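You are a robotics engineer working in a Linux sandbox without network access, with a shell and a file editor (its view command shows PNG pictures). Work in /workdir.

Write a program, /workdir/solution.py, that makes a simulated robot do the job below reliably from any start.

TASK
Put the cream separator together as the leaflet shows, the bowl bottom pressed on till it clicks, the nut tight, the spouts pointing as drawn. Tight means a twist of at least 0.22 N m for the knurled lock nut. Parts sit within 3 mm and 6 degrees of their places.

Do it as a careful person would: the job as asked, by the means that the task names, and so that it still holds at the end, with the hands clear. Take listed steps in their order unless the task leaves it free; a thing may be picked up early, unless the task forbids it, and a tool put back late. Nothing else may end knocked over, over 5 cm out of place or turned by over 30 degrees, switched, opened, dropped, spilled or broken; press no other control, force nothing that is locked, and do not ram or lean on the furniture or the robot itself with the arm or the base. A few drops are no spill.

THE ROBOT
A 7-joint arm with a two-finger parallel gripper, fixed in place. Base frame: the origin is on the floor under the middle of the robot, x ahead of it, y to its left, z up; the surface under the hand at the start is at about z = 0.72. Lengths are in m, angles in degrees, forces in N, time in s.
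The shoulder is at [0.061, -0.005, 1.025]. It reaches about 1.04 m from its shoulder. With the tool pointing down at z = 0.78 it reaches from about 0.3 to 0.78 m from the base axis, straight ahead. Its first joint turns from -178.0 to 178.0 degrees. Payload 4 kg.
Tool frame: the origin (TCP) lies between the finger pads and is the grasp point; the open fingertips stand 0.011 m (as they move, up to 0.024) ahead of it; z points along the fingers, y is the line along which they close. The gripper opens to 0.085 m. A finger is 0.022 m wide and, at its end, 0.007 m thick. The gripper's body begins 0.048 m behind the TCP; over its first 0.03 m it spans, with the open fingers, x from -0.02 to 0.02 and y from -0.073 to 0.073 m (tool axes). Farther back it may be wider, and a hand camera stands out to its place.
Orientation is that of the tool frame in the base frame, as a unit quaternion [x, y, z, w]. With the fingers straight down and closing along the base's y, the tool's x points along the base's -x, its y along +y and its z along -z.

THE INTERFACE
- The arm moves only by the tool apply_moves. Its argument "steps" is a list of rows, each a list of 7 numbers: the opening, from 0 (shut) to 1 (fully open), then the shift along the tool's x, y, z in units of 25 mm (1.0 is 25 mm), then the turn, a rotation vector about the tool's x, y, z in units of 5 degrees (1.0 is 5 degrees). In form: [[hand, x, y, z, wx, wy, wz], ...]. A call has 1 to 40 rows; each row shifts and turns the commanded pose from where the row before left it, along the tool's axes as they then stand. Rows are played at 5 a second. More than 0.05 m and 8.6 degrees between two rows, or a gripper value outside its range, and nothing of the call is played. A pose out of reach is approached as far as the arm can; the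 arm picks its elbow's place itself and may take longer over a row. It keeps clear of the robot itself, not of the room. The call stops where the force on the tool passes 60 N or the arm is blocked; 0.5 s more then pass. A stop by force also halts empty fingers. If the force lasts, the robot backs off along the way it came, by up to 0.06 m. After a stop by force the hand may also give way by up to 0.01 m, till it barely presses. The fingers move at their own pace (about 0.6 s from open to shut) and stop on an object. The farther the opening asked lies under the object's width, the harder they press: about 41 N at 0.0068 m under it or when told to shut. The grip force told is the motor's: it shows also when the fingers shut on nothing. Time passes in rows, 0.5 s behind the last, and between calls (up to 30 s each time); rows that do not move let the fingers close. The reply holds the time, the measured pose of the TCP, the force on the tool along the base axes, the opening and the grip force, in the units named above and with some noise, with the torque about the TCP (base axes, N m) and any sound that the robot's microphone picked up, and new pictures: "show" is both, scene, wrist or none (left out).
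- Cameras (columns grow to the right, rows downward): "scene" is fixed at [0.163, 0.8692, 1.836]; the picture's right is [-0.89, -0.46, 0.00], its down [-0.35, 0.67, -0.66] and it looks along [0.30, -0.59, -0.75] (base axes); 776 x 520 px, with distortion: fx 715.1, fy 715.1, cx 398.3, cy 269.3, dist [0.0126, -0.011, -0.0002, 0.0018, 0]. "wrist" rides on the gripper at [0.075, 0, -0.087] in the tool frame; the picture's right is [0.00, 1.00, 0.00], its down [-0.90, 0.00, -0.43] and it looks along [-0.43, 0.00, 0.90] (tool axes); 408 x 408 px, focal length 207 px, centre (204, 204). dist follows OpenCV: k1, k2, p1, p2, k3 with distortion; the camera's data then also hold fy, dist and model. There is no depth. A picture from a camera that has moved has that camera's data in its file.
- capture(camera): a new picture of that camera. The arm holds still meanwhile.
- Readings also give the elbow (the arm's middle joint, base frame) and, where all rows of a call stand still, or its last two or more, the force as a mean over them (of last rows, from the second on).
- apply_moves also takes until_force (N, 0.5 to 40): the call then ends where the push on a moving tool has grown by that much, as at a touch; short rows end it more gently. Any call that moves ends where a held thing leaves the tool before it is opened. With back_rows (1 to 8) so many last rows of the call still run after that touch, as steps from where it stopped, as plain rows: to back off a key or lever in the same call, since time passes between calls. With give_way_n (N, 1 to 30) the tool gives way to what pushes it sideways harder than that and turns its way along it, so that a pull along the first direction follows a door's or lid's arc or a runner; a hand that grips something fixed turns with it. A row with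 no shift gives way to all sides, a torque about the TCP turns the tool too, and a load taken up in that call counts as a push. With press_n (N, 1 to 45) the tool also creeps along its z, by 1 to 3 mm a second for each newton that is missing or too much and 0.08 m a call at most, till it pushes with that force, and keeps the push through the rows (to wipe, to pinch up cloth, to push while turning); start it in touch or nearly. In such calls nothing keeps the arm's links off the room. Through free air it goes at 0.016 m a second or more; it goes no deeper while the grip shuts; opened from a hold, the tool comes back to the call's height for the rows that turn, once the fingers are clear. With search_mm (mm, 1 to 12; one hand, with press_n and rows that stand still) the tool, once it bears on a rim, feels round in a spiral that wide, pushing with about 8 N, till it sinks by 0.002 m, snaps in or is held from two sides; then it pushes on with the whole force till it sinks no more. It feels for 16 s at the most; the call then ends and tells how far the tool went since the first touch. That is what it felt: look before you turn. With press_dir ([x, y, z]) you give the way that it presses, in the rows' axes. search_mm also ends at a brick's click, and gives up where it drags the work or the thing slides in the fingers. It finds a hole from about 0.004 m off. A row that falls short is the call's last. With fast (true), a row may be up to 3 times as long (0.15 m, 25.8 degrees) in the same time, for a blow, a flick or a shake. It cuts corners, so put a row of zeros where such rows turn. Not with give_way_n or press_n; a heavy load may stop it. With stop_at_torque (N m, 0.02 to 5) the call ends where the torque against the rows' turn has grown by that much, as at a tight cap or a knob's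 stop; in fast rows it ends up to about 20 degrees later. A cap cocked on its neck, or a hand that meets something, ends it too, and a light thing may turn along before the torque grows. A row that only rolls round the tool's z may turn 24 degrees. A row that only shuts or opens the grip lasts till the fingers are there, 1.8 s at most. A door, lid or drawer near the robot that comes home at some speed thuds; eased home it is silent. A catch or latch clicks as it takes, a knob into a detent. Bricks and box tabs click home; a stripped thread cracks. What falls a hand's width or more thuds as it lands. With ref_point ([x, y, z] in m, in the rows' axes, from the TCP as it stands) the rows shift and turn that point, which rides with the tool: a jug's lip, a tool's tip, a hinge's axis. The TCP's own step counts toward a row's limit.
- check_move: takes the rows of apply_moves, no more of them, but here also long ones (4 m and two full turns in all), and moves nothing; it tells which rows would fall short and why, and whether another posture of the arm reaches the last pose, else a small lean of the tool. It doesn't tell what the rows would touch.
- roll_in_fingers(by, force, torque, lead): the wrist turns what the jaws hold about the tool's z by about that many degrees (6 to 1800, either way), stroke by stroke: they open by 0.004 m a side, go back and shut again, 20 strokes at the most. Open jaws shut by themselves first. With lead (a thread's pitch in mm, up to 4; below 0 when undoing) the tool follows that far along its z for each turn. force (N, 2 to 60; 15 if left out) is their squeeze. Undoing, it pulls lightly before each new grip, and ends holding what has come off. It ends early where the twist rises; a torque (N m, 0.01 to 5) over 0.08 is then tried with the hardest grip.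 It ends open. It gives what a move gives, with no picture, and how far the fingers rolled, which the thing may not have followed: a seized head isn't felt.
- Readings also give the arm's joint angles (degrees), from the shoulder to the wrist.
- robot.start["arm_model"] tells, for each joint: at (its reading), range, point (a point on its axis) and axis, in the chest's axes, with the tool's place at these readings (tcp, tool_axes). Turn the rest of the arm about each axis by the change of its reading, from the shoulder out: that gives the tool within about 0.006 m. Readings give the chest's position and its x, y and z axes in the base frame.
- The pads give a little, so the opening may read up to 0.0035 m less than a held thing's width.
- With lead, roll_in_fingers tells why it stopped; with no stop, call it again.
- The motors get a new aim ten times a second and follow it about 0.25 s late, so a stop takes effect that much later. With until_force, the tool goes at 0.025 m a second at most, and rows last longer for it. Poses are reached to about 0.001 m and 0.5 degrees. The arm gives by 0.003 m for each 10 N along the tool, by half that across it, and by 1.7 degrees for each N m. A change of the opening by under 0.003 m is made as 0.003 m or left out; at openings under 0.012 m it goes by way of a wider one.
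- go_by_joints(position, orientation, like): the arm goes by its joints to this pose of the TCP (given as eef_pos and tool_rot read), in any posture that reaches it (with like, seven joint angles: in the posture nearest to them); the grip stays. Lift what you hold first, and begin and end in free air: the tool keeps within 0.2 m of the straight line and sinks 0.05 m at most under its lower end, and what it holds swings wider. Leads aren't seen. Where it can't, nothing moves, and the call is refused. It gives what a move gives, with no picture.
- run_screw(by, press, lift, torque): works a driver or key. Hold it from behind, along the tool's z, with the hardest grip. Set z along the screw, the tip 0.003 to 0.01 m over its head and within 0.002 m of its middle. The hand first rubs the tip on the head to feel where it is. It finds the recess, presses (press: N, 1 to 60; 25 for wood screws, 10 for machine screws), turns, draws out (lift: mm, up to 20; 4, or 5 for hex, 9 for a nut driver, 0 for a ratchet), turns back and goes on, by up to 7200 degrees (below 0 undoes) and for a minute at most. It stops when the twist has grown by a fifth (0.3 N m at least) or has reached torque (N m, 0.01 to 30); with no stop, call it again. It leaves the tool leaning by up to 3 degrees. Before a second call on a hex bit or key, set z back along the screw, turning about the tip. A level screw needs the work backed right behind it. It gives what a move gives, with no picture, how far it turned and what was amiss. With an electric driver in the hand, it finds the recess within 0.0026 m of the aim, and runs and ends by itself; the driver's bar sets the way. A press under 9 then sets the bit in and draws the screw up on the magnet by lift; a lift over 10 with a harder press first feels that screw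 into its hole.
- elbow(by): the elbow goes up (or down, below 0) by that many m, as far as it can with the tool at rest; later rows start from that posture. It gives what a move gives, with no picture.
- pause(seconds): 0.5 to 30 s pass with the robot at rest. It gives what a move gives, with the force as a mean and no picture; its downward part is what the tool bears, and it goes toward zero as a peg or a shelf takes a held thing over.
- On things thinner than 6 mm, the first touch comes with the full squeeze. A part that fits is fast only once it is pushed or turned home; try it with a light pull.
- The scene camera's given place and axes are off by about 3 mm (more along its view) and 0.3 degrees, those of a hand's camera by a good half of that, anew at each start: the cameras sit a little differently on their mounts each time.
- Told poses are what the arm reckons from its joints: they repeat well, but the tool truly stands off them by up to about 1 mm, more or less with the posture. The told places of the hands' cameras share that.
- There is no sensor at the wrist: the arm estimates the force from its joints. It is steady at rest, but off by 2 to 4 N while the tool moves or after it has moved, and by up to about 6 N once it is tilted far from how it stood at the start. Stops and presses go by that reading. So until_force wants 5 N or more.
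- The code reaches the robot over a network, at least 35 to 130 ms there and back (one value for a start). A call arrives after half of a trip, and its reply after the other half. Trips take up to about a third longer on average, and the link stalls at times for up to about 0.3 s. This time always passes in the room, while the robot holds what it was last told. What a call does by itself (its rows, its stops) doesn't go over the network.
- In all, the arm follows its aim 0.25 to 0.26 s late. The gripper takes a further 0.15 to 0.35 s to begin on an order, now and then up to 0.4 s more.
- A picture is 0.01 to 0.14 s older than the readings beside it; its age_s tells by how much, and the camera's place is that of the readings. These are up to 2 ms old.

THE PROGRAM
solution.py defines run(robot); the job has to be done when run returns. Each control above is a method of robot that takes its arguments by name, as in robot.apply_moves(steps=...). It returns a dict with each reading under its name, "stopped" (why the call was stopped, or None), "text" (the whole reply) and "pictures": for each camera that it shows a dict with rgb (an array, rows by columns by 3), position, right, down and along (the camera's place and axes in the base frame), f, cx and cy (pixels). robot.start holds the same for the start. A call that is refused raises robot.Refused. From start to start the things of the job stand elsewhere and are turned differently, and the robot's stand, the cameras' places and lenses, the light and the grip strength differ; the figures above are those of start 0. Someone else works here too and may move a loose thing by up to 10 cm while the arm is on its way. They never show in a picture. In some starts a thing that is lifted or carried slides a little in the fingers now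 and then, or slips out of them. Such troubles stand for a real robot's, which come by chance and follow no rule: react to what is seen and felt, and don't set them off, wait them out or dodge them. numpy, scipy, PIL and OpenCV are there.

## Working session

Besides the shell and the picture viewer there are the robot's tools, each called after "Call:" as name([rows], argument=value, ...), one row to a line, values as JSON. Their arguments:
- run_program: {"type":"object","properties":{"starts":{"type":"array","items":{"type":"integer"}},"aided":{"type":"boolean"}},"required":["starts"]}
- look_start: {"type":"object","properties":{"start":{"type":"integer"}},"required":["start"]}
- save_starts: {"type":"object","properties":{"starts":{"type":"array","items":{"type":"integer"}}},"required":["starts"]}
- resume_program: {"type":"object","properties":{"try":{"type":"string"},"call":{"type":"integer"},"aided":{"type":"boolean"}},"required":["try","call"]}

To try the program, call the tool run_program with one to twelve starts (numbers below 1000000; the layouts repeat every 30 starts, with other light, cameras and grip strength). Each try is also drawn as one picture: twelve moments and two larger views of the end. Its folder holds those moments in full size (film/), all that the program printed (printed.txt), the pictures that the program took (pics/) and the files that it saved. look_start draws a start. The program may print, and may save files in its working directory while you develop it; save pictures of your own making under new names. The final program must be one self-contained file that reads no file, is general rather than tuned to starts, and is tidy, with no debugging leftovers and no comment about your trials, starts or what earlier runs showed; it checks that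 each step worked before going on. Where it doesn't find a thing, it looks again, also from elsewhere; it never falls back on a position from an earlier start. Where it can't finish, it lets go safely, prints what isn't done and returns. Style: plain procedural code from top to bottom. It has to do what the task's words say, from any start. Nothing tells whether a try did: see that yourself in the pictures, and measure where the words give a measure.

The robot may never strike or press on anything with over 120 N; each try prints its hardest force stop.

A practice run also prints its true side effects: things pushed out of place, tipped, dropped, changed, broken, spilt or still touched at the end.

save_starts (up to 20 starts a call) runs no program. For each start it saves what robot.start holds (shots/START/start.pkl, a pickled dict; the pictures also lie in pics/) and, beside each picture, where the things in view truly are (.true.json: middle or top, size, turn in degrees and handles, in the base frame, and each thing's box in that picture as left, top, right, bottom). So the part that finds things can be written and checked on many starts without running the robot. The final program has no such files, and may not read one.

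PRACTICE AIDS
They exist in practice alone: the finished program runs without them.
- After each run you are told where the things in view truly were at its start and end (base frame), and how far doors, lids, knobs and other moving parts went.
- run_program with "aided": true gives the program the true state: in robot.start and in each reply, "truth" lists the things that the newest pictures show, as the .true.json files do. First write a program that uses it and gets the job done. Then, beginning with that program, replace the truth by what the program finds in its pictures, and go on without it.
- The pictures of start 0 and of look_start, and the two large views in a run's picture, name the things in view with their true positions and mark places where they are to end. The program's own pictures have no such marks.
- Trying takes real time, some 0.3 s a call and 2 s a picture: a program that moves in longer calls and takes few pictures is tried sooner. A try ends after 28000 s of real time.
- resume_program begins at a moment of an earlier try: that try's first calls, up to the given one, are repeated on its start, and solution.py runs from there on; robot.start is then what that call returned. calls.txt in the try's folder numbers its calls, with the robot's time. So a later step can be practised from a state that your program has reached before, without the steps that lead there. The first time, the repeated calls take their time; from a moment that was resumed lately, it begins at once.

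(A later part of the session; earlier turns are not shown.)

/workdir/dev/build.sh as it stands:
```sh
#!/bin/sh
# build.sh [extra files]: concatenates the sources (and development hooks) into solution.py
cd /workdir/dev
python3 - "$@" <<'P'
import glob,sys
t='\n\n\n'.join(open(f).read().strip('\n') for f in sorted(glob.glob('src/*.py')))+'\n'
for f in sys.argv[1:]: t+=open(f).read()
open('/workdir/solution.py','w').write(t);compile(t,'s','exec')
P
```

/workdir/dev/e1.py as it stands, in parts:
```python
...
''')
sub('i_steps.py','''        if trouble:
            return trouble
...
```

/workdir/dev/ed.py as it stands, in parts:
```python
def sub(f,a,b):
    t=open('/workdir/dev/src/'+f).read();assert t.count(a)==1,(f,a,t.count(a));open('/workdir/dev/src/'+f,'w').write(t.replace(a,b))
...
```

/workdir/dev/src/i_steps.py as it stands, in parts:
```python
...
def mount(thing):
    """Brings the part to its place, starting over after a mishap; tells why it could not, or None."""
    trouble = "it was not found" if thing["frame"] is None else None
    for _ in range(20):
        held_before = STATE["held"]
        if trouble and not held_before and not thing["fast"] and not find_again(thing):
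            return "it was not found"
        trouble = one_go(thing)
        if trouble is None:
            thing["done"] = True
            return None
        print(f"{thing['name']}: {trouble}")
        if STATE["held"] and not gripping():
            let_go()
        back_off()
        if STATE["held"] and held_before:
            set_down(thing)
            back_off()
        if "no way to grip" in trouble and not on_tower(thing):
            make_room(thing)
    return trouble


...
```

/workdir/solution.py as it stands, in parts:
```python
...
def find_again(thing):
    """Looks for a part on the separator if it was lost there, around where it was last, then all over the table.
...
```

```bash
cd /workdir/dev; cat src/h_look.py; cat src/g_plan.py
```

```text
def cover_for(thing):
    """The other things near this one, which may hide some of it."""
    return [(other["name"], other["frame"]) for other in STATE["things"]
            if other is not thing and other["frame"] is not None and apart(other["frame"], thing["frame"]) < 0.15]


def look_from(place, tilt=0):
    """A picture with the hand at this place, or as far over it as it needs for room."""
    for extra in np.arange(0, 0.25, 0.03):
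        target = in_reach(hand_over(place + UP * extra, tilt))
        if target is not None and hand_clearance([target])[0] > 0.025 and reachable([target]):
            return [look()] if travel(target) is None else []
    return []


def look_around(place, height):
    """Pictures of a place from four sides."""
    views = []
    for out, left, tilt in ((-0.13, 0, 20), (-0.04, -0.1, 10), (0.04, 0, 0), (-0.04, 0.1, 10)):
        views += look_from([*place[:2], height] + rot_z(bearing(pose(place))) @ [out, left, 0], tilt)
    return views


def sweep(shift=0.0):
    """Pictures of the whole table, in two rows from its right to its left."""
    views = []
    for front, right, tilt in ((0.15, -0.13, 0), (0.15, -0.38, 0), (-0.02, -0.36, 15), (-0.04, -0.1, 15),
                               (-0.04, 0.12, 15), (-0.02, 0.33, 15), (0.15, 0.35, 0), (0.15, 0.11, 0)):
        views += look_from(apply(STATE["table"], np.array([front + shift, right - shift, 0.27])), tilt)
    return views


def note_racks():
    """Notes the pegs and rails that the parts start on; the grid of pegs has a spare one in its far corner."""
    for thing in STATE["things"]:
        frame, rack = thing["frame"], PARTS[thing["name"]].get("rack")
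        if rack and frame is not None and abs(frame[2, 3] - TABLE - rack * MM) < 0.006:
            name = "rails" if thing["name"] == "rubber ring" else "peg"
            STATE["racks"].append(dict(name=name, frame=pose([*frame[:2, 3], TABLE])))
    discs = [thing["frame"] for thing in STATE["things"] if thing["name"] == "cone disc" and thing["frame"] is not None]
    if discs:
        corner = np.min([(inverse(STATE["table"]) @ frame)[:2, 3] for frame in discs], 0)
        STATE["racks"].append(dict(name="peg", frame=STATE["table"] @ pose([*corner, 0])))


def scan_table(views):
    return scan(views, STATE["table"] @ pose([-0.36, -0.63, 0]), (0.63, 1.26, 0.12))


def scan_around(views, place, low, high):
    return scan(views, pose([place[0] - 0.16, place[1] - 0.16, low]), (0.32, 0.32, high - low))


def best_of(found):
    return max([(0.3, None), *found], key=lambda candidate: candidate[0])


def survey():
    """Finds the base, then looks over the table around it and finds the leaflet and the parts."""
    views, base, ahead = [], None, (pose([0.25, -0.45, TABLE]), (0.6, 0.95, 0.1))
    for x, y in ((0.45, 0.1), (0.45, -0.15), (0.35, 0.35), (0.55, 0.0), (0.35, -0.3)):
        views += look_from([x, y, 1.03], 8)
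        if views:
            calibrate(views)
            base = best_of(candidates("base", scan(views, *ahead), (TABLE, TABLE), (0,)))[1]
        if base is not None:
            break
    else:
        return "the base was not found"
    STATE["table"] = pose([*base[:2, 3], TABLE], rot_z(heading(base)))
    scene = make_view(STATE["robot"].start["pictures"]["scene"])
    STATE["leaflet"] = find_leaflet(views + [scene], STATE["table"])
    for shift in (0, 0.06):
        views += sweep(shift)
        calibrate(views)
        frames = find_parts(["base"] + ORDER, scan_table(views))
        STATE["leaflet"] = find_leaflet(views + [scene], STATE["table"])
        if all(frame is not None for frame in frames):
            break
    for thing, frame in zip(STATE["things"], frames):
        thing["frame"] = frame
    base = thing_named("base")["frame"] = base if frames[0] is None else frames[0]
    STATE["table"] = pose([*base[:2, 3], TABLE], rot_z(heading(base)))
    STATE["survey"] = views
    note_racks()
    return None


def compare(name, guess, views, narrow, wide, cover=()):
    """Fits the part where it is expected and also freely: the better pose, its score, and whether it was expected."""
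    near, near_score, _ = fit(name, guess, views, *narrow, 0, cover)
    free, free_score, _ = max((fit(name, guess, views, *np.multiply(wide, scale), 0, cover) for scale in (0.4, 1)),
                              key=lambda result: result[1])
    return (near, near_score, True) if near_score > free_score - 0.07 else (free, free_score, False)


def refit_lying(thing, views, shift, tilt):
    """Fits a thing that lies about; takes it to lie level on the table, a mat or its rack if that fits as well."""
    name, cover, spin = thing["name"], cover_for(thing), 2 * ("mark" in PARTS[thing["name"]])
    frame, score, _ = fit(name, thing["frame"], views, shift, 2, tilt, spin, cover)
    askew = min(lean(frame), 180 - lean(frame))
    if askew < 20:
        guess = levelled(name, frame)
        levels = np.array([TABLE, TABLE + TRAY, TABLE + PARTS[name].get("rack", 0) * MM, seat_of(thing)[2, 3]])
        guess = shifted(guess, UP * min(levels - extent(name, guess)[0], key=abs))
        flat, flat_score, _ = fit(name, guess, views, 1.5, 0.2, 0.2, spin / 2, cover)
        if flat_score > score - (0.1 if askew < 8 else 0.04):
            frame, score = flat, flat_score
    if score > SEEN:
        thing["frame"] = shifted(frame, UP * max(TABLE - extent(name, frame)[0], 0))
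    return score > SEEN


def refit_held(view):
    """Measures where the held part sits in the hand, in which it may have slid, swivelled or swung."""
    thing = STATE["held"]
    name, expected = thing["name"], view["tool"] @ STATE["grip"]
    if "wall" in STATE["jaws"] and PARTS[name]["radius"] > 0.05:
        pivot = pose(view["tool"][:3, 3], expected[:3, :3])
        swivelled = {turn: pivot @ pose(axes=rot_z(turn)) @ inverse(pivot) @ expected for turn in range(-8, 9, 2)}
        merits = {turn: fit(name, at, [view], 0.7, 0.8, 0.4)[1] - abs(turn) / 100 for turn, at in swivelled.items()}
        expected = swivelled[max(merits, key=merits.get)]
    frame, score, _ = compare(name, expected, [view], (1, 0.8, 0.4), (3, 6, 8))
    if score < 0.5:
        pads = view["tool"] @ pose(UP * 0.015)
        guesses = [expected @ pose(-UP * slide) for slide in np.arange(0.01, PARTS[name]["height"] / 2 + 0.015, 0.01)]
        guesses += [pads @ pose(axes=rot([0, tip, 0])) @ inverse(pads) @ expected for tip in (-0.5, -0.25, 0.25, 0.5)]
        to_beat = score + 0.08
        for other, other_score, _ in (fit(name, guess, [view], 3, 5, 6) for guess in guesses):
            between_pads = extent(name, inverse(view["tool"]) @ other)[0] < fingertip(view["width"]) - MM
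            if between_pads and other_score > to_beat:
                frame, score, to_beat = other, other_score, other_score
    if score > 0.3:
        thing["frame"], STATE["grip"] = frame, inverse(view["tool"]) @ frame
    else:
        STATE["pinching"] = False
    return score > 0.3


def refit_support(support, view):
    """Measures the part of the separator that is to take the held one; tells whether it is where it was."""
    cover = [(STATE["held"]["name"], view["tool"] @ STATE["grip"])] + cover_for(support)
    old = pose(support["frame"][:3, 3], rot_z(heading(support["frame"])))
    frame, score, _ = fit(support["name"], old, [view], 2, 0.2, 0.1, support["name"] == "base", cover)
    if score < SEEN or apart(frame, old) > 0.0025:
        return False
    support["frame"] = shifted(frame, (old - frame)[:3, 3] * [0.5, 0.5, 0])
    return True


def find_tower():
    """Looks for the separator from all sides, and notes it if all of it or its topmost wide part has been moved."""
    mark = [thing for thing in tower() if PARTS[thing["name"]]["radius"] > 0.05][-1]
    name, old = mark["name"], mark["frame"]
    views = []
    for height in (0.14, 0.22):
        views += look_around(old[:3, 3], tower_top() + height)
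        box = scan_around(views, old[:3, 3], old[2, 3], old[2, 3] + PARTS[name]["height"] + 0.01)
        frame = best_of(candidates(name, box, (old[2, 3], old[2, 3]), (0,)))[1]
        if frame is not None:
            turn = wrap(heading(frame) - heading(old)) * ("mark" in PARTS[name])
            shift = pose([*frame[:2, 3], 0], rot_z(turn)) @ pose([*-old[:2, 3], 0])
            here, there = (fit(name, at, views, 0.3, 0.2, 0.1)[1] for at in (frame, old))
            if apart(frame, old) > 0.002 and here > there:
                for thing in tower() if name == "base" or apart(frame, old) > 0.008 else [mark]:
                    thing["frame"] = shift @ thing["frame"]
            return True
    return False


def rubber_share(ring, frame, views):
    """The share of a ring at this pose that the views show in the colour of rubber."""
    colours = colours_at(apply(frame, circle(28, 2, 36) * MM), views, cover_for(ring))
    return likeness(colours, "rubber").sum() / max(len(colours), 1)


def sits_at(thing, seat, views):
    """Whether the views show the part in this seat; notes where they show it."""
    name, thing["frame"] = thing["name"], seat
    frame, score, expected = compare(name, seat, views, (1, 1, 0.5), (3, 5, 6), cover_for(thing))
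    close = apart(frame, seat) < 0.0028 and (frame - seat)[2, 3] < 0.003 and lean(frame) * PARTS[name]["radius"] < 0.13
    seated = score > SEEN and (expected or close) and (name != "rubber ring" or rubber_share(thing, seat, views) > 0.65)
    thing["frame"] = pose([*frame[:2, 3], seat[2, 3]], rot_z(heading(seat))) if seated else frame
    return seated


def lying_among(thing, box, rests, others):
    """Merits and poses of the matches for the part in the box, any way up among these other things.

    A match counts for less each time that a close look has shown nothing there.
    """
    known = [(other["name"], other["frame"]) for other in others if other is not thing and other["frame"] is not None]
    slant = max(grip["slant"] for grip in GRIPS[thing["name"]])
    leans = [range(0, 49, 12), range(60, 109, 12), range(120, 181, 12)]
    leans = leans[:1 if thing["name"] == "rubber ring" else 3 if slant > 90 else 2]
    return [(merit * 0.7 ** sum(apart(frame, place) < 0.02 for place in thing["missed"]), frame)
            for tilts in leans for merit, frame in candidates(thing["name"], box, rests, tilts, known)]


def lying_around(thing, place):
    """The matches for the part on the table around this place; others there that were shifted are found anew."""
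    views = STATE["search"] = look_around(place, 0.93)
    box, rests = scan_around(views, place, TABLE, TABLE + 0.14), (TABLE, TABLE + 0.033)
    stayed, gone = [], []
    for other in STATE["things"]:
        near = not other["done"] and other["frame"] is not None and apart(other["frame"], pose(place)) < 0.12
        unseen = near and fit(other["name"], other["frame"], views, 2, 2, 3, 0, cover_for(other))[1] < SEEN
        (gone if unseen else stayed).append(other)
    matches = lying_among(thing, box, rests, stayed)
    for other in gone:
        merit, frame = best_of(lying_among(other, box, rests, stayed))
        if merit > CERTAIN and all(own < merit for own, at in matches if apart(at, frame) < 0.015):
            other["frame"] = frame
            matches = [match for match in matches if apart(match[1], frame) > 0.015]
    return matches


def hanging(ring, views):
    """The matches for the ring around the tube, where it may hang over the rim of the bowl bottom to any side."""
    guesses = [seat_of(ring) @ pose(axes=rot_z(side)) @ pose([off, 0, MM], rot([0, 30 * off, 0]))
               for side in range(0, 360, 30) for off in (0.006, 0.013)]
    fits = [fit(ring["name"], guess, views, 2, 1, 3, 0, cover_for(ring)) for guess in guesses]
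    return [(score * rubber_share(ring, frame, views), frame) for frame, score, _ in fits]


def lying_on_tower(thing):
    """The matches for the part in its seat, or askew over it; a disc must not be the one below."""
    name, seat = thing["name"], seat_of(thing)
    top = max(tower_top(), seat[2, 3])
    views = look_around(seat[:3, 3], top + PARTS[name]["height"] + 0.04)
    depths = (0, NUT_TRAVEL, NUT_TRAVEL / 2) if name == "lock nut" else (0,)
    if any(sits_at(thing, shifted(seat, -UP * depth * MM), views) for depth in depths):
        own, below = (fit(name, shifted(seat, UP * height * MM), views, 1, 0.1, 0.3, 0, cover_for(thing))[1]
                      for height in (1, 1 - DISC_STEP))
        if "disc" in name and below > own:
            return []
        match = tint_match(name, thing["frame"], views, True)
        thing["seated"] = match > CERTAIN and name != "bowl bottom"
        if match > CERTAIN:
            return [(1.0, thing["frame"])]
    low = seat[2, 3] - (0.011 if name == "rubber ring" else 0.003)
    box = scan_around(views, seat[:3, 3], low - 0.003, top + PARTS[name]["height"] + 0.03)
    matches = lying_among(thing, box, (low, top), [])
    if name == "rubber ring":
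        return hanging(thing, views) + [match for match in matches if apart(match[1], seat) > 0.022]
    return matches


def right_way_up(name, frame, last):
    """Tells the nut's like faces apart by how it lay last, the float's by its knob and a disc's by its hole."""
    if name == "lock nut" and frame[:3, 2] @ (UP if last is None else last[:3, 2]) < 0:
        return turned_over(name, frame)
    if name == "float" and abs(frame[2, 2]) > 0.8:
        upright = frame if frame[2, 2] > 0 else turned_over(name, frame)
        upright, _, knob = fit(name, upright, look_around(frame[:3, 3], frame[2, 3] + 0.08), 2, 3, 3)
        return upright if knob > 0.13 else turned_over(name, upright)
    if name == "cone disc":
        views = look_around(frame[:3, 3], frame[2, 3] + 0.1)
        same, other = (fit(name, guess, views, 1, 1, 2) for guess in (frame, frame @ pose(UP * 1.8 * MM) @ DOWN))
        return other[0] if other[2] > same[2] + 0.15 else frame
    return frame


def find_again(thing):
    """Looks for a part on the separator if it was lost there, around where it was last, then all over the table.

    The separator is measured anew first, unless the part may hide it.
    """
    last, found = thing["frame"], []
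    thing.update(frame=None, seated=False)
    set_opening(SPAN)
    at_tower = last is not None and apart(last, seat_of(thing)) < 0.1
    if not at_tower or PARTS[thing["name"]]["radius"] < 0.05:
        find_tower()
    if at_tower:
        found += lying_on_tower(thing)
        thing["frame"] = None
    if last is not None and best_of(found)[0] < CERTAIN:
        found += lying_around(thing, last[:3, 3])
    for shift in (0.03, -0.03):
        if best_of(found)[0] < CERTAIN:
            hints = lying_among(thing, scan_table(sweep(shift)), (TABLE, TABLE + 0.033), STATE["things"])
            for _ in range(4):
                hint = max([(0, None), *hints], key=lambda match: match[0])[1]
                if hint is not None and best_of(found)[0] < CERTAIN:
                    found += lying_around(thing, hint[:3, 3])
                    hints = [match for match in hints if apart(match[1], hint) > 0.08]
    frame = best_of(found)[1]
    thing["frame"] = frame if frame is None or thing["seated"] else right_way_up(thing["name"], frame, last)
    if frame is not None and not on_tower(thing):
        refit_lying(thing, STATE["search"], 2, 3)
    return frame is not None
def thing_named(name):
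    return next(thing for thing in STATE["things"] if thing["name"] == name)


def tower():
    """The base and the parts that are on it."""
    return [thing for thing in STATE["things"] if thing["done"]]


def tower_top():
    return max(thing["frame"][2, 3] + PARTS[thing["name"]]["height"] for thing in tower())


def seat_of(thing):
    """Where the part belongs: on the part that takes it and, within their play, on the separator's axis."""
    seat = SEATS[thing["name"]]
    place, bowl = thing_named(seat["on"])["frame"][:2, 3], thing_named("bowl bottom")
    if bowl["done"]:
        drift = bowl["frame"][:2, 3] - place
        place = place + drift * (1 if seat["on"] == "bowl hood" else MM / max(np.linalg.norm(drift), MM))
    discs = sum(other["name"] == thing["name"] and other is not thing for other in tower())
    return pose([*place, TABLE + (seat["height"] + discs * DISC_STEP) * MM],
                rot_z(heading(thing_named("base")["frame"]) + seat.get("points", 0)))


def on_tower(thing):
    return apart(thing["frame"], thing_named("base")["frame"]) < 0.03 and thing["frame"][2, 3] > TABLE + 0.06


def holds(frame, grip, tilt, side):
    """Poses of the tool, in the frame of a part that lies so, that grip it at this tilt from all around."""
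    waist = np.array([0, side * grip.get("wall", 0), grip["waist"]]) * MM
    found = []
    for turn in range(0, 360, 10):
        hold = pose(axes=rot_z(turn)) @ pose(waist, rot([0, -np.radians(tilt), 0])) @ DOWN
        lower_corner = -np.clip(14 * (frame @ hold)[2, 0], -5, 5)
        found.append(hold @ pose(-np.array([lower_corner, 0, fingertip(grip["width"] * MM) / MM - grip["depth"]]) * MM))
    return np.array(found)


def approach(frame, target):
    """The direction from which the tool comes to this pose to grip a part that lies so."""
    way = frame[:3, 2] if lean(frame) < 25 else UP - target[:3, 2]
    return way / np.linalg.norm(way)


def crowding(gap):
    """The cost of passing things this closely."""
    return np.where(gap < 0.001, 55 - 4 * gap / MM, 6 * np.maximum(1 - gap / 0.02, 0) ** 2)


def twisting(tools):
    """The cost of turning the camera away from the hand's outer side."""
    return np.array([(wrap(heading(at @ DOWN) - bearing(at)) / 100) ** 2 for at in tools])


def clearance_at_tower(tools, width, thing, near):
    """The room for the hand at the separator, where only its fingers may come close, and only to the near parts."""
    balls = hand_balls(width)
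    body = clearance(tools, balls[balls[:, 3] > 0.02], [thing])
    return np.where(body < 0.001, body, clearance(tools, balls, near + [thing]))


def plan_seating(thing, grip, hold):
    """How to turn the seat's frame for a part held in this way: the cost and the part's pose, or None."""
    seat = seat_of(thing)
    slant = lean(hold @ DOWN)
    if slant > SEATS[thing["name"]].get("slant", 30) + 12:
        return None
    over = max(tower_top() - seat[2, 3], 0) + 0.035
    turns = [0] if "points" in SEATS[thing["name"]] else np.arange(0, 360, 15) + bearing(seat) - heading(seat)
    frames = np.array([seat @ pose(axes=rot_z(turn)) for turn in turns])
    tools = frames @ hold
    costs = crowding(clearance_at_tower(tools, grip["width"] * MM, thing, tower())) + twisting(tools) + slant / 10
    for i in np.argsort(costs):
        if costs[i] < 55 and reachable([tools[i], shifted(tools[i], UP * over)]):
            return costs[i], frames[i]
    return None


def plan_setting_down(thing, grip, hold):
    """Where to let go of a part held in this way, in the open and if possible so that it comes to stand upright.

    Gives the cost and the part's pose, or None.
    """
    name = thing["name"]
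    balls = np.vstack([hand_balls((grip["width"] + grip["play"]) * MM), part_balls(name, inverse(hold))])
    spots = apply(STATE["table"], np.array([(x, y, 0.02) for x in np.arange(-0.2, 0.16, 0.05)
                                            for y in np.arange(-0.45, 0.46, 0.05)]))
    room = room_around(np.stack([spots, spots + UP * 0.2], 1), np.array([0, 0.04]), [thing])
    spot_costs = 8 * np.exp((PARTS[name]["radius"] - room) / 0.04)
    spot_costs += 4 * np.linalg.norm(spots - thing["frame"][:3, 3], axis=1)
    spot_costs += 20 * np.maximum(np.linalg.norm((spots - SHOULDER)[:, :2], axis=1) - 0.62, 0)
    tilts = [(12 + abs(tilt) / 6, side * tilt) for tilt in (0, 20, 40, 52, 64) for side in (1, -1)][1:]
    if name in ("lock nut", "bowl hood") and lean(thing["frame"]) > 120:
        tilts += [(20, 90), (20, -90)]
    if name == "cone disc":
        tilts += [(25, 70), (25, -70), (32, 76), (32, -76)]
    postures = [(cost, rot(hold[:3, 1] * np.radians(tilt))) for cost, tilt in tilts]
    frames, costs = [], []
    for cost, axes in postures + [(52, thing["frame"][:3, :3])]:
        heights = apply(pose(axes=axes) @ hold, balls[:, :3])[:, 2] - balls[:, 3] - 0.006 * (balls[:, 3] > 0.01)
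        drop = extent(name, pose(axes=axes))[0] - heights.min()
        for i in np.argsort(spot_costs)[:16] if drop < 0.04 and lean(pose(axes=axes) @ hold @ DOWN) < 80 else []:
            place = [*spots[i, :2], TABLE + TRAY - heights.min()]
            frames += [pose(place, rot_z(turn) @ axes) for turn in range(0, 360, 20)]
            costs += 18 * [cost + drop / 0.004 + spot_costs[i]]
    if not frames:
        return None
    tools = np.array(frames) @ hold
    costs = costs + crowding(clearance(tools, balls, [thing])) + twisting(tools)
    for i in np.argsort(costs)[:300]:
        if costs[i] < 65 and reachable([tools[i], shifted(tools[i], UP * 0.06)]):
            return costs[i], frames[i]
    return None


def fingertips(grip):
    """The corners of the area in the tool frame that the fingertips sweep as they take this grip."""
    return np.array([(x, side * y * MM, fingertip(grip["width"] * MM)) for x in (-0.0112, 0.0112) for side in (-1, 1)
                     for y in (grip["width"] / 2, (grip["width"] + grip["play"]) / 2 + 9)])


def ground_gap(thing, tools, corners, views):
    """How far these corners of the tool stay over the table, or over a mat where the views show no wood."""
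    points = np.vstack([apply(at, corners) for at in tools])
    spots = np.c_[points[:, :2], np.full(len(points), TABLE + TRAY)]
    votes = np.zeros(len(points))
    for view in views if points[:, 2].min() < TABLE + TRAY + 0.003 else []:
        free = in_sight(view, spots) & ~behind_part(thing["name"], thing["frame"], spots, camera(view)[:3, 3])
        colours = sample(view["rgb"], project(view, spots)[None])[0] + 0.02
        votes += free * np.sign(colours[:, 0] / colours[:, 1] - 1.04)
    return (points[:, 2] - TABLE - TRAY * (votes <= 0)).reshape(len(tools), -1).min(1)


def cost_of_taking(thing, grip, tools, views):
    """What speaks against gripping the part with the tool at each of these poses."""
    width = (grip["width"] + grip["play"]) * MM
    racks = [rack for rack in STATE["racks"] if apart(rack["frame"], thing["frame"]) < 0.007]
    gaps, near = [], [part for part in tower() if part["name"] != "bowl bottom"]
    for back in (0, 0.03, 0.06):
        poses = [shifted(at, approach(thing["frame"], at) * back) for at in tools]
        gaps.append(clearance_at_tower(poses, width, thing, near) if on_tower(thing) else
                    clearance(poses, hand_balls(width), [thing] + racks))
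    costs = crowding(np.min(gaps, 0)) + crowding(8 * (ground_gap(thing, tools, fingertips(grip), views) + 0.0022))
    costs += twisting(tools) + [lean(at @ DOWN) / 10 for at in tools]
    swept = np.linspace(fingertips(grip)[::2], fingertips(grip)[1::2], 7)
    for part in near if on_tower(thing) else []:
        costs += [60 * inside(part["name"], apply(inverse(part["frame"]) @ at, swept)).any() for at in tools]
    if any(rack["name"] == "rails" for rack in racks):
        costs += 60 * (tools[:, :3, 1] @ STATE["table"][:3, 1]) ** 2
    for tried in thing["tried"]:
        costs += 4 * np.maximum(tools[:, :3, 0] @ tried[:3, 0], 0) ** 8
    return costs


def plan_grip(thing, views):
    """The grip, and the tool's pose in the part's frame, that suit best both taking the part and placing it."""
    frame = thing["frame"]
    options = []
    for rank, grip in enumerate(GRIPS[thing["name"]]):
        for tilt in (0, 10, 20, 30, -15, -30, *range(45, 181, 15), *range(-45, -180, -15)):
            near_enough = abs(tilt) <= grip["slant"] and abs(abs(tilt) - lean(frame)) < 72
            for side in ((1, -1) if "wall" in grip else (1,)) if near_enough else ():
                around = holds(frame, grip, tilt, side)
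                costs = cost_of_taking(thing, grip, frame @ around, views) + 2 * rank
                options += [(cost, grip, hold, (rank, tilt, side)) for cost, hold in zip(costs, around)]
    least, best, ends = 75, (None, None), {}
    for cost, grip, hold, kind in sorted(options, key=lambda option: option[0]):
        target = frame @ hold
        if cost + ends.get(kind, 0) < least and reachable([target, shifted(target, approach(frame, target) * 0.07)]):
            end = plan_seating(thing, grip, hold) or plan_setting_down(thing, grip, hold) or [99]
            if "mark" not in PARTS[thing["name"]] or end[0] == 99:
                ends[kind] = end[0]
            if cost + end[0] < least:
                least, best = cost + end[0], (grip, hold)
    return best
```

```bash
cd /workdir/dev; cat slips.py; ls /workdir; ls /workdir/runs 2>/dev/null | tail -5; timeout 500 python3 slips.py 046 047 048 055 2>&1 | tail -50
```

```text
"""slips.py RUNS..: each loss of a held part, with the grip it had"""
from rd import *
for run in sys.argv[1:]:
  for d in sorted(glob.glob(f'/workdir/runs/{int(run):03d}_start*')):
    try: L=pickle.load(open(d+'/log.pkl','rb'))
    except: continue
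    g='';n=0;prev=None;w=None
    for e in L:
        if e[0]=='say' and e[1].startswith('plan_grip'): g=e[1].split(' cpu')[0][10:]
        if e[0]=='call':
            r=e[4]
            if (r['stopped'] and 'left the tool' in r['stopped']) or 'thud' in (r.get('heard') or ''):
                print(d[-11:],e[1],e[2][:5],g,'| w',round(prev['width']*1000,1),round(prev['gripper_force']),'z',r['eef_pos'][2],r.get('heard'),(r['stopped'] or '')[:12])
            prev=r
        if e[0]=='say' and ('not in the hand' in e[1] or 'missed it' in e[1]) and e[1].split()[0]=='put': print(d[-11:],'  ',g,'|',e[1][:60])
dev
pics
runs
shots
solution.py
start0
055_start274
055_start277
055_start286
055_start296
055_start299
046_start60 56 apply rubber ring -> w6 d4.5 (28.4,-0.0,22.1)l0.0h-90 | w 6.0 38 z 0.8293 None stopped in r
046_start60 291 go_by bowl hood -> w60 d8 (-0.0,-0.0,26.8)l0.0h-170 | w 59.2 38 z 0.9317 thud the held thi
046_start60 441 apply float chamber -> w4 d11 (-18.1,-49.8,39.5)l0.0h160 | w 4.4 36 z 0.796 None stopped in r
046_start60 579 go_by tap pin -> w19 d9 (0.0,0.0,102.4)l0.0h-140 | w 20.0 33 z 1.1392 thud the held thi
046_start65 80 go_by rubber ring -> w6 d4.5 (28.4,-0.0,22.1)l0.0h-90 | w 6.1 57 z 0.8709 None the held thi
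046_start65 322 apply bowl hood -> w60 d8 (-0.0,-0.0,26.8)l0.0h-170 | w 59.3 45 z 0.8246 None stopped in r
046_start65 375 apply lock nut -> w32 d3.5 (0.0,0.0,26.0)l0.0h-170 | w 32.3 46 z 0.7766 None stopped in r
47_start100 462 go_by tap pin -> w19 d9 (0.0,0.0,102.4)l0.0h-140 | w 20.0 34 z 1.09 thud the held thi
47_start102 338 apply skim milk spout -> w4 d8 (34.1,-40.6,86.5)l0.0h-140 | w 4.6 44 z 0.8833 None stopped in r
47_start102    float -> w56 d6 (-14.2,2.5,6.5)l120.0h-10 | put float -> the fingers missed it cpu 11.6
47_start107 378 go_by float chamber -> w4 d11 (-6.8,-52.6,40.2)l30.0h170 | w 4.8 58 z 0.901 thud the held thi
047_start82 116 go_by cone disc -> w50 d8 (0.0,0.0,13.9)l0.0h-110 | w 49.6 30 z 0.925 None the held thi
048_start85 337 apply skim milk spout -> w4 d8 (26.5,-45.9,86.5)l0.0h-150 | w 5.9 0 z 0.8605 None stopped in r
048_start87 399 apply float chamber -> w4 d11 (18.1,49.8,39.5)l0.0h160 | w 3.5 28 z 0.7901 None stopped in r
048_start88 259 go_by bowl hood -> w60 d8 (-0.0,-0.0,26.8)l0.0h-150 | w 60.1 44 z 0.8507 None the held thi
048_start88 348 apply skim milk spout -> w4 d8 (34.1,-40.6,86.5)l0.0h-140 | w 3.9 41 z 0.8836 None stopped in r
048_start88 349 apply skim milk spout -> w4 d8 (34.1,-40.6,86.5)l0.0h-140 | w 0.0 36 z 0.8835 thud, thud 
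048_start91 80 go_by rubber ring -> w6 d4.5 (28.4,-0.0,22.1)l0.0h-90 | w 5.9 34 z 0.9316 thud the held thi
048_start91 81 apply rubber ring -> w6 d4.5 (28.4,-0.0,22.1)l0.0h-90 | w 0.0 28 z 0.9324 thud, thud 
55_start220 504 go_by tap pin -> w19 d9 (0.0,0.0,102.4)l0.0h-140 | w 20.0 36 z 1.1162 thud the held thi
55_start239 114 go_by cone disc -> w50 d8 (0.0,-0.0,13.9)l0.0h-70 | w 48.0 50 z 0.9274 thud the held thi
55_start239    cone disc -> w50 d1.5 (-0.0,-0.0,20.4)l0.0h30 | put cone disc -> it is not in the hand cpu 3.4
55_start239 579 go_by tap pin -> w19 d9 (0.0,0.0,102.4)l0.0h-120 | w 20.0 43 z 1.0795 thud the held thi
55_start239 580 apply tap pin -> w19 d9 (0.0,0.0,102.4)l0.0h-120 | w 10.0 0 z 1.0796 thud 
55_start265    float -> w56 d6 (-0.0,-0.0,22.9)l10.0h-150 | put float -> the fingers missed it cpu 3.6
55_start296 237 go_by top disc -> w22 d5 (0.7,0.6,36.4)l10.0h-140 | w 21.6 39 z 0.8945 thud the held thi
```

```bash
cd /workdir/dev; cat src/b_shapes.py; cat hook.py
```

```text
# The parts, in mm from the middle of their feet. "solid" is the cross-section (radius, height),
# "rims" are circular edges (radius, height), "walls" are cylinders (radius, from, to), "lines"
# are straight edges, "tints" are circles (radius, height) of a known colour, and a "mark" is a
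# coloured stretch that tells how a part is turned. Some parts start on a "rack" of that height,
# and all are first looked for where they "rest" between two heights.
PARTS = {
    "base": dict(
        solid=[(0, 0), (56, 0), (51.5, 78), (43.2, 78), (43.2, 86), (4.3, 86), (4.3, 99), (3, 100), (0, 100)],
        rims=[(51.6, 77.8), (43.2, 85.8), (43.3, 78), (3.2, 100), (4.6, 86.2)], walls=[(4.3, 87, 98)],
        lines=[((-66, -74, 7), (66, -74, 7)), ((-66, 74, 7), (66, 74, 7)),
               ((-66, -74, 7), (-66, 74, 7)), ((66, -74, 7), (66, 74, 7))],
        tints=[(37, 86, "red"), (47, 78, "red")], mark=((61, -22, 47), (61, 22, 47), "black"), rests=(0, 0)),
    "bowl bottom": dict(
        solid=[(0, 0), (28, 0), (31, 9.3), (14.5, 20.4), (7.7, 20.4), (7.7, 71), (6.5, 72), (3.5, 72), (3.5, 40),
               (0, 40)],
        rims=[(31.1, 9.3), (14.6, 20.4), (3.5, 71.8), (6.6, 71.8)], walls=[(7.7, 22, 70)],
        tints=[(22, 16, "steel"), (1.5, 72, "dark")], rests=(0, 7)),
    "rubber ring": dict(
        solid=[(26.3, 1), (28.4, 0), (30.5, 1), (30.5, 3), (28.4, 4), (26.3, 3)],
        rims=[(30.6, 1.8), (26, 2)],
        tints=[(28.4, 3, "rubber"), (20, 3, "green")], rack=15, rests=(15, 15)),
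    "cone disc": dict(
        solid=[(8.4, 8.5), (25, 0), (25, 2), (8.4, 10.5)],
        rims=[(25.1, 0.9), (8.4, 10.3)],
        tints=[(17, 6, "steel"), (2, 14, "green")], rack=18, rests=(18, 18)),
    "top disc": dict(
        solid=[(8.2, 8.5), (25, 0), (25, 2), (11.3, 10), (11.3, 21.4), (8.2, 21.4)],
        rims=[(25.1, 1.6), (8, 21.4), (11.4, 21.4)], walls=[(11.3, 12, 20)],
        tints=[(18, 6, "white")], rack=18, rests=(0, 18)),
    "bowl hood": dict(
        solid=[(27, 0), (30, 0), (30, 25.3), (15.6, 40), (15.6, 45.6), (11.3, 45.6), (11.3, 37), (27, 24)],
        rims=[(30.1, 25.2), (11.2, 45.6), (15.6, 45.4), (30, 0), (27, 0.5)], walls=[(30, 1, 24)],
        tints=[(22, 34, "steel"), (5, 46, "dark")], rests=(0, 7)),
    "lock nut": dict(
        solid=[(8.3, 0), (16, 0), (16, 10), (15.5, 12), (8.2, 12)],
        rims=[(15.5, 11.8), (8, 11.9), (16, 1.1), (8.3, 0.3)], walls=[(16.1, 1, 10)],
        tints=[(11.5, 12, "brass"), (3, 12, "dark")], rests=(0, 7)),
    "skim milk spout": dict(
        solid=[(44, 0), (47.7, 0), (47.7, 54), (55, 54), (55, 77), (51.5, 77), (51.5, 59), (38, 59),
               (27, 73.2), (23.2, 73.2), (35, 56), (44, 56)],
        rims=[(55.2, 76.7), (51.4, 76.4), (23.2, 73), (27.2, 73.2), (47.7, 0), (54.8, 54.5)],
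        walls=[(55, 55, 76), (47.7, 1, 52)],
        lines=[((57, -13, 70), (121, -9, 58)), ((57, 13, 70), (121, 9, 58))],
        tints=[(44, 60, "blue"), (32, 67, "blue")], mark=((66, 0, 66), (114, 0, 58), "blue"), rests=(0, 7)),
    "cream spout": dict(
        solid=[(46, 0), (50, 0), (50, 5), (55, 5), (55, 29), (51.5, 29), (51.5, 10), (35.7, 10), (23.2, 23.2),
               (19.2, 23.2), (33, 7), (46, 7)],
        rims=[(55.3, 29), (51.3, 28.6), (19.1, 23), (23.4, 23.2), (35.7, 10), (54.5, 5.6)], walls=[(55.1, 6, 28)],
        lines=[((57, -10, 22), (121, -6, 10)), ((57, 10, 22), (121, 6, 10))],
        tints=[(29, 17, "yellow")], mark=((66, 0, 19), (114, 0, 10), "yellow"), rests=(0, 7)),
    "float chamber": dict(
        solid=[(2.5, 0), (50, 0), (50, 6), (55, 6), (55, 35), (51.5, 35), (51.5, 10), (33, 10), (33, 15),
               (30, 15), (30, 10), (2.5, 10)],
        rims=[(55.3, 35), (51.3, 34.4), (2.6, 9.9), (33, 15.3), (55, 6.4)], walls=[(55.1, 7, 34)],
        tints=[(42, 10, "steel")], rests=(0, 7)),
    "float": dict(
        solid=[(0, 0), (28, 0), (28, 14), (8, 15), (8, 17), (0, 17)],
        rims=[(27.8, 13.8), (8, 16), (27.6, 1.2)], walls=[(27.9, 2, 13)],
        tints=[(18, 15, "orange"), (4, 17, "orange")], rests=(0, 7)),
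    "milk tank": dict(
        solid=[(5.5, 0), (50, 0), (50, 5), (58, 6), (74, 22), (80.5, 82), (76.8, 82), (70, 24), (55, 9), (11, 9),
               (8.5, 20.5), (5.5, 20.5)],
        rims=[(81, 82), (76.4, 82), (5.5, 20.5), (7.8, 20.5)], walls=[(75.6, 27, 47), (78.9, 57, 77)],
        tints=[(35, 9, "steel"), (2, 20.5, "dark")], rests=(0, 7)),
    "tap pin": dict(
        solid=[(0, 0), (4, 0), (4, 13), (9.6, 13), (9.6, 16), (4, 21), (4, 79), (9.6, 80), (9.6, 97), (0, 97)],
        rims=[(9.6, 95.5), (9.4, 79.5), (9.8, 15)], walls=[(9.6, 81, 94), (4, 22, 78)],
        tints=[(5, 97, "black"), (2, 60, "black"), (2, 35, "black")], rack=8, rests=(6, 9)),
    "peg": dict(solid=[(0, 0), (12, 0), (12, 32), (0, 32)], rims=[(12, 32)]),
    "rails": dict(solid=[(0, 0), (38, 0), (38, 15), (0, 15)], rims=[(38, 15)]),
    "finger pads": dict(
        solid=[(0, 0)], rims=[],
        lines=[((x, side * y, z), (u, side * v, w)) for side in (-1, 1) for x, y, z, u, v, w in (
            (-11, 42.8, 5, -11, 42.8, -21), (-10, 41.3, 7, 11, 40.9, 7),
            (11.3, 41, 7, 11.3, 50, 7), (11, 44, 7, 11, 44, -24))]),
}

# The parts in the order of the leaflet.
ORDER = ["bowl bottom", "rubber ring"] + 6 * ["cone disc"] + [
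    "top disc", "bowl hood", "lock nut", "skim milk spout", "cream spout", "float chamber", "float",
    "milk tank", "tap pin"]

# The room that a part takes, as upright cylinders (offset along x, radius, from, to), where one is too coarse.
BULK = {
    "base": [(0, 57, 0, 86), (0, 5, 0, 100), (40, 38, 0, 50)],
    "bowl bottom": [(0, 31, 0, 10), (0, 23, 0, 15), (0, 15, 0, 20), (0, 8, 0, 72)],
    "top disc": [(0, 25, 0, 8), (0, 12, 0, 22)],
    "bowl hood": [(0, 30, 0, 30), (0, 18, 0, 46)],
    "skim milk spout": [(0, 56, 0, 77), (66, 14, 54, 72), (88, 14, 52, 68), (110, 14, 48, 64)],
    "cream spout": [(0, 56, 0, 29), (66, 12, 6, 24), (88, 12, 4, 20), (110, 14, 0, 16)],
}
PLATE = (0.066, 0.074, 0.008)                   # how far the base's plate reaches ahead, to the sides and up

# How the parts are held, in mm and the best way first: by a stretch of that "width", across the middle or
# on a "wall" of that radius, at the height "waist" and with the fingertips "depth" beyond it. The jaws open
# by "play", and the hand may lean from the part's axis by "slant" degrees. A thin rim that lies flat
# springs out of a firm grip: it is taken with the fingertips on the ground, shut by just a "pinch".
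GRIPS = {
    "bowl bottom": [dict(width=15.4, waist=waist, depth=depth, play=14, slant=slant)
                    for waist, depth, slant in ((34, 12, 30), (41, 10, 120), (45, 5, 120))],
    "rubber ring": [dict(width=6, wall=28.4, waist=2, depth=depth, play=7, slant=30) for depth in (4.5, 3)],
    "cone disc": [*(dict(width=50, waist=1, depth=depth, play=10, slant=180) for depth in (8, 5, 4)),
                  dict(width=50, waist=1, depth=1.5, play=6, slant=0, pinch=(1.6, 1.2, 0.8))],
    "top disc": [dict(width=22, waist=17, depth=5, play=14, slant=30),
                 dict(width=50, waist=1, depth=5, play=10, slant=180)],
    "bowl hood": [dict(width=60, waist=16, depth=depth, play=10, slant=180) for depth in (8, 2)],
    "lock nut": [dict(width=32, waist=6, depth=depth, play=10, slant=180) for depth in (3.5, 0, -2)],
    "skim milk spout": [dict(width=4, wall=53, waist=70, depth=8, play=10, slant=45)],
    "cream spout": [dict(width=4, wall=53, waist=22, depth=9, play=10, slant=45)],
    "float chamber": [dict(width=4, wall=53, waist=26, depth=11, play=12, slant=45)],
    "float": [dict(width=56, waist=9, depth=depth, play=play, slant=180) for depth, play in ((6, 9), (1.5, 9), (6, 4))],
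    "milk tank": [dict(width=5, wall=78, waist=70, depth=12, play=16, slant=45)],
    "tap pin": [dict(width=width, waist=waist, depth=depth, play=play, slant=120)
                for width, waist, depth, play in ((19, 87, 9, 14), (19, 87, 4, 14), (19, 87, 2, 6), (8, 30, 4, 14))],
}
SQUEEZE = 9                                     # the jaws shut by so many mm under the width

# Where the parts go: the part that takes them, the height of their feet over the table in mm when they
# are seated and when they begin to fit closely, how far over the seat the fingertips have to stay
# ("floor"), which way they point from the base's front, and how far the hand may lean, if not 30 degrees.
SEATS = {
    "bowl bottom": dict(on="base", height=87.7, mouth=100),
    "rubber ring": dict(on="bowl bottom", height=96.5, mouth=121, floor=23),
    "cone disc": dict(on="bowl bottom", height=100, mouth=152, floor=2),
    "top disc": dict(on="bowl bottom", height=120.6, mouth=152),
    "bowl hood": dict(on="bowl bottom", height=100.3, mouth=123),
    "lock nut": dict(on="bowl hood", height=157, mouth=160),
    "skim milk spout": dict(on="bowl hood", height=78, mouth=90, points=-90),
    "cream spout": dict(on="skim milk spout", height=147.7, mouth=155, points=0),
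    "float chamber": dict(on="cream spout", height=170, mouth=177),
    "float": dict(on="float chamber", height=179.8, mouth=186, floor=7.2),
    "milk tank": dict(on="float chamber", height=199.5, mouth=205),
    "tap pin": dict(on="milk tank", height=207, mouth=220, slant=75),
}
DISC_STEP = 3.45                                # by so many mm each cone disc sits over the one before
NUT_TRAVEL, NUT_PITCH = 11, 2                   # mm that the nut goes down its thread, in all and with each turn
NUT_TWIST = 0.35                                # N m

# Ranges of log(red / green), log(blue / green) and log(brightness).
TINTS = dict(
    black=((-0.3, -0.2, -9), (0.3, 0.5, -0.6)), dark=((-9, -9, -9), (9, 9, -0.55)),
    blue=((-2, 0.16, -9), (-0.22, 1, 1)), brass=((0.05, -2, -1.4), (0.5, -0.68, 1)),
    green=((-0.7, -0.2, -1.5), (-0.09, 0.05, 1)), orange=((0.08, -1.5, -0.4), (0.7, -0.14, 1)),
    red=((0.28, -0.17, -1.3), (1.4, 0.15, 1)), rubber=((0.22, -0.35, -1), (0.9, 0, 1)),
    steel=((-0.12, -0.1, -1.2), (0.09, 0.08, 1)), white=((-0.07, -0.07, -0.3), (0.07, 0.07, 1)),
    yellow=((-0.02, -1.6, -9), (0.42, -0.3, 1)))

# The leaflet: its width, and how far back and up its upper edge lies from the lower one.
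SHEET = (0.42, 0.177, 0.238)


# ---- development logging ----
import pickle as _pk, time as _tm
_L=[];_N=[0];_T={}
def _f(f): return f"({f[0,3]*1000:.1f},{f[1,3]*1000:.1f},{f[2,3]*1000:.1f})l{lean(f):.1f}h{heading(f):.0f}"
def _say(*a): _L.append(('say',' '.join(str(x) for x in a)))
def _slim(r): return {k:({c:{a:b for a,b in p.items() if a!='rgb'} for c,p in v.items()} if k=='pictures' and v else v) for k,v in r.items()}
_call=call
def call(control,**a):
    r=_call(control,**a);_N[0]+=1
    _L.append(('call',_N[0],control,a,_slim(r)))
    return r
_mv=make_view
def make_view(*a,**k): return dict(_mv(*a,**k),n=_N[0])
_fit=fit
def fit(name,guess,views,*a,**k):
    r=_fit(name,guess,views,*a,**k)
    if not _T.get('quiet'): _L.append(('fit',name,guess,[v.get('n') for v in views],a,k,r[0],r[1],STATE['mount']))
    return r
def _wrap(n,quiet=False,res=lambda r:r,always=False):
    f=globals()[n]
    def g(*a,**k):
        q=_T.get('quiet');_T['quiet']=quiet or q
        nm=a[0]['name'] if a and isinstance(a[0],dict) and 'name' in a[0] else a[0] if a and isinstance(a[0],str) else ''
        if not quiet: _L.append(('enter',n,nm,_N[0],_pk.dumps({x:y for x,y in STATE.items() if x not in('robot','reading','survey','search')})))
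        t=_tm.process_time();r=f(*a,**k);_T['quiet']=q
        if not q or always: _say(n,nm,'->',res(r),f'cpu {_tm.process_time()-t:.1f}')
        if n in('mount','survey'): _pk.dump(_L,open('log.pkl','wb'))
        return r
    globals()[n]=g
for _n in 'survey unhook grasp lift put set_down check tighten align centre find_again find_tower sits_at make_room take_off mount'.split(): _wrap(_n)
_wrap('calibrate',True);_wrap('find_parts',True,lambda r:[None if f is None else _f(f) for f in r]);_wrap('find_leaflet',True,_f)
_wrap('plan_grip',True,lambda r:None if r[0] is None else f"w{r[0]['width']} d{r[0]['depth']} "+_f(r[1]@DOWN))
_wrap('plan_setting_down',True,lambda r:r and (round(float(r[0]),1),_f(r[1])))
_wrap('turned_to_mark',True,lambda r:(_f(r[0]),round(heading(r[0]),1),round(r[1],2)))
_wrap('candidates',True,lambda r:[(round(float(m),2),_f(f)) for m,f in sorted(r,key=lambda c:-c[0])[:3]])
_sa=step_aside
def step_aside():
    a=tool();r=_sa()
    if apart(a,tool())>0.005: _say('aside ->',_f(a@DOWN),_f(tool()@DOWN),r);print('stepped aside')
    return r
_run=run
def run(robot):
    _L.append(('call',0,'start',{},_slim(robot.start)))
    try: _run(robot)
    finally: _pk.dump(_L,open('log.pkl','wb'))
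```

```bash
cd /workdir/dev; python3 - <<'P'
from ed import *
sub('i_steps.py','''        if trouble and not held_before and not thing["fast"] and not find_again(thing):
            return "it was not found"
''','''        lost = trouble and not held_before and not thing["fast"]
        if lost and (len(thing["missed"]) > 6 or not find_again(thing)):
            return "it was not found"
''')
P
./build.sh; cd ..; awk 'length>120' solution.py | wc -l; wc -l solution.py; python3 -m pyflakes solution.py 2>&1 | head; grep -n "development\|_pk\|truth" solution.py | head
```

```text
0
1837 solution.py
python3.13: No module named pyflakes
```

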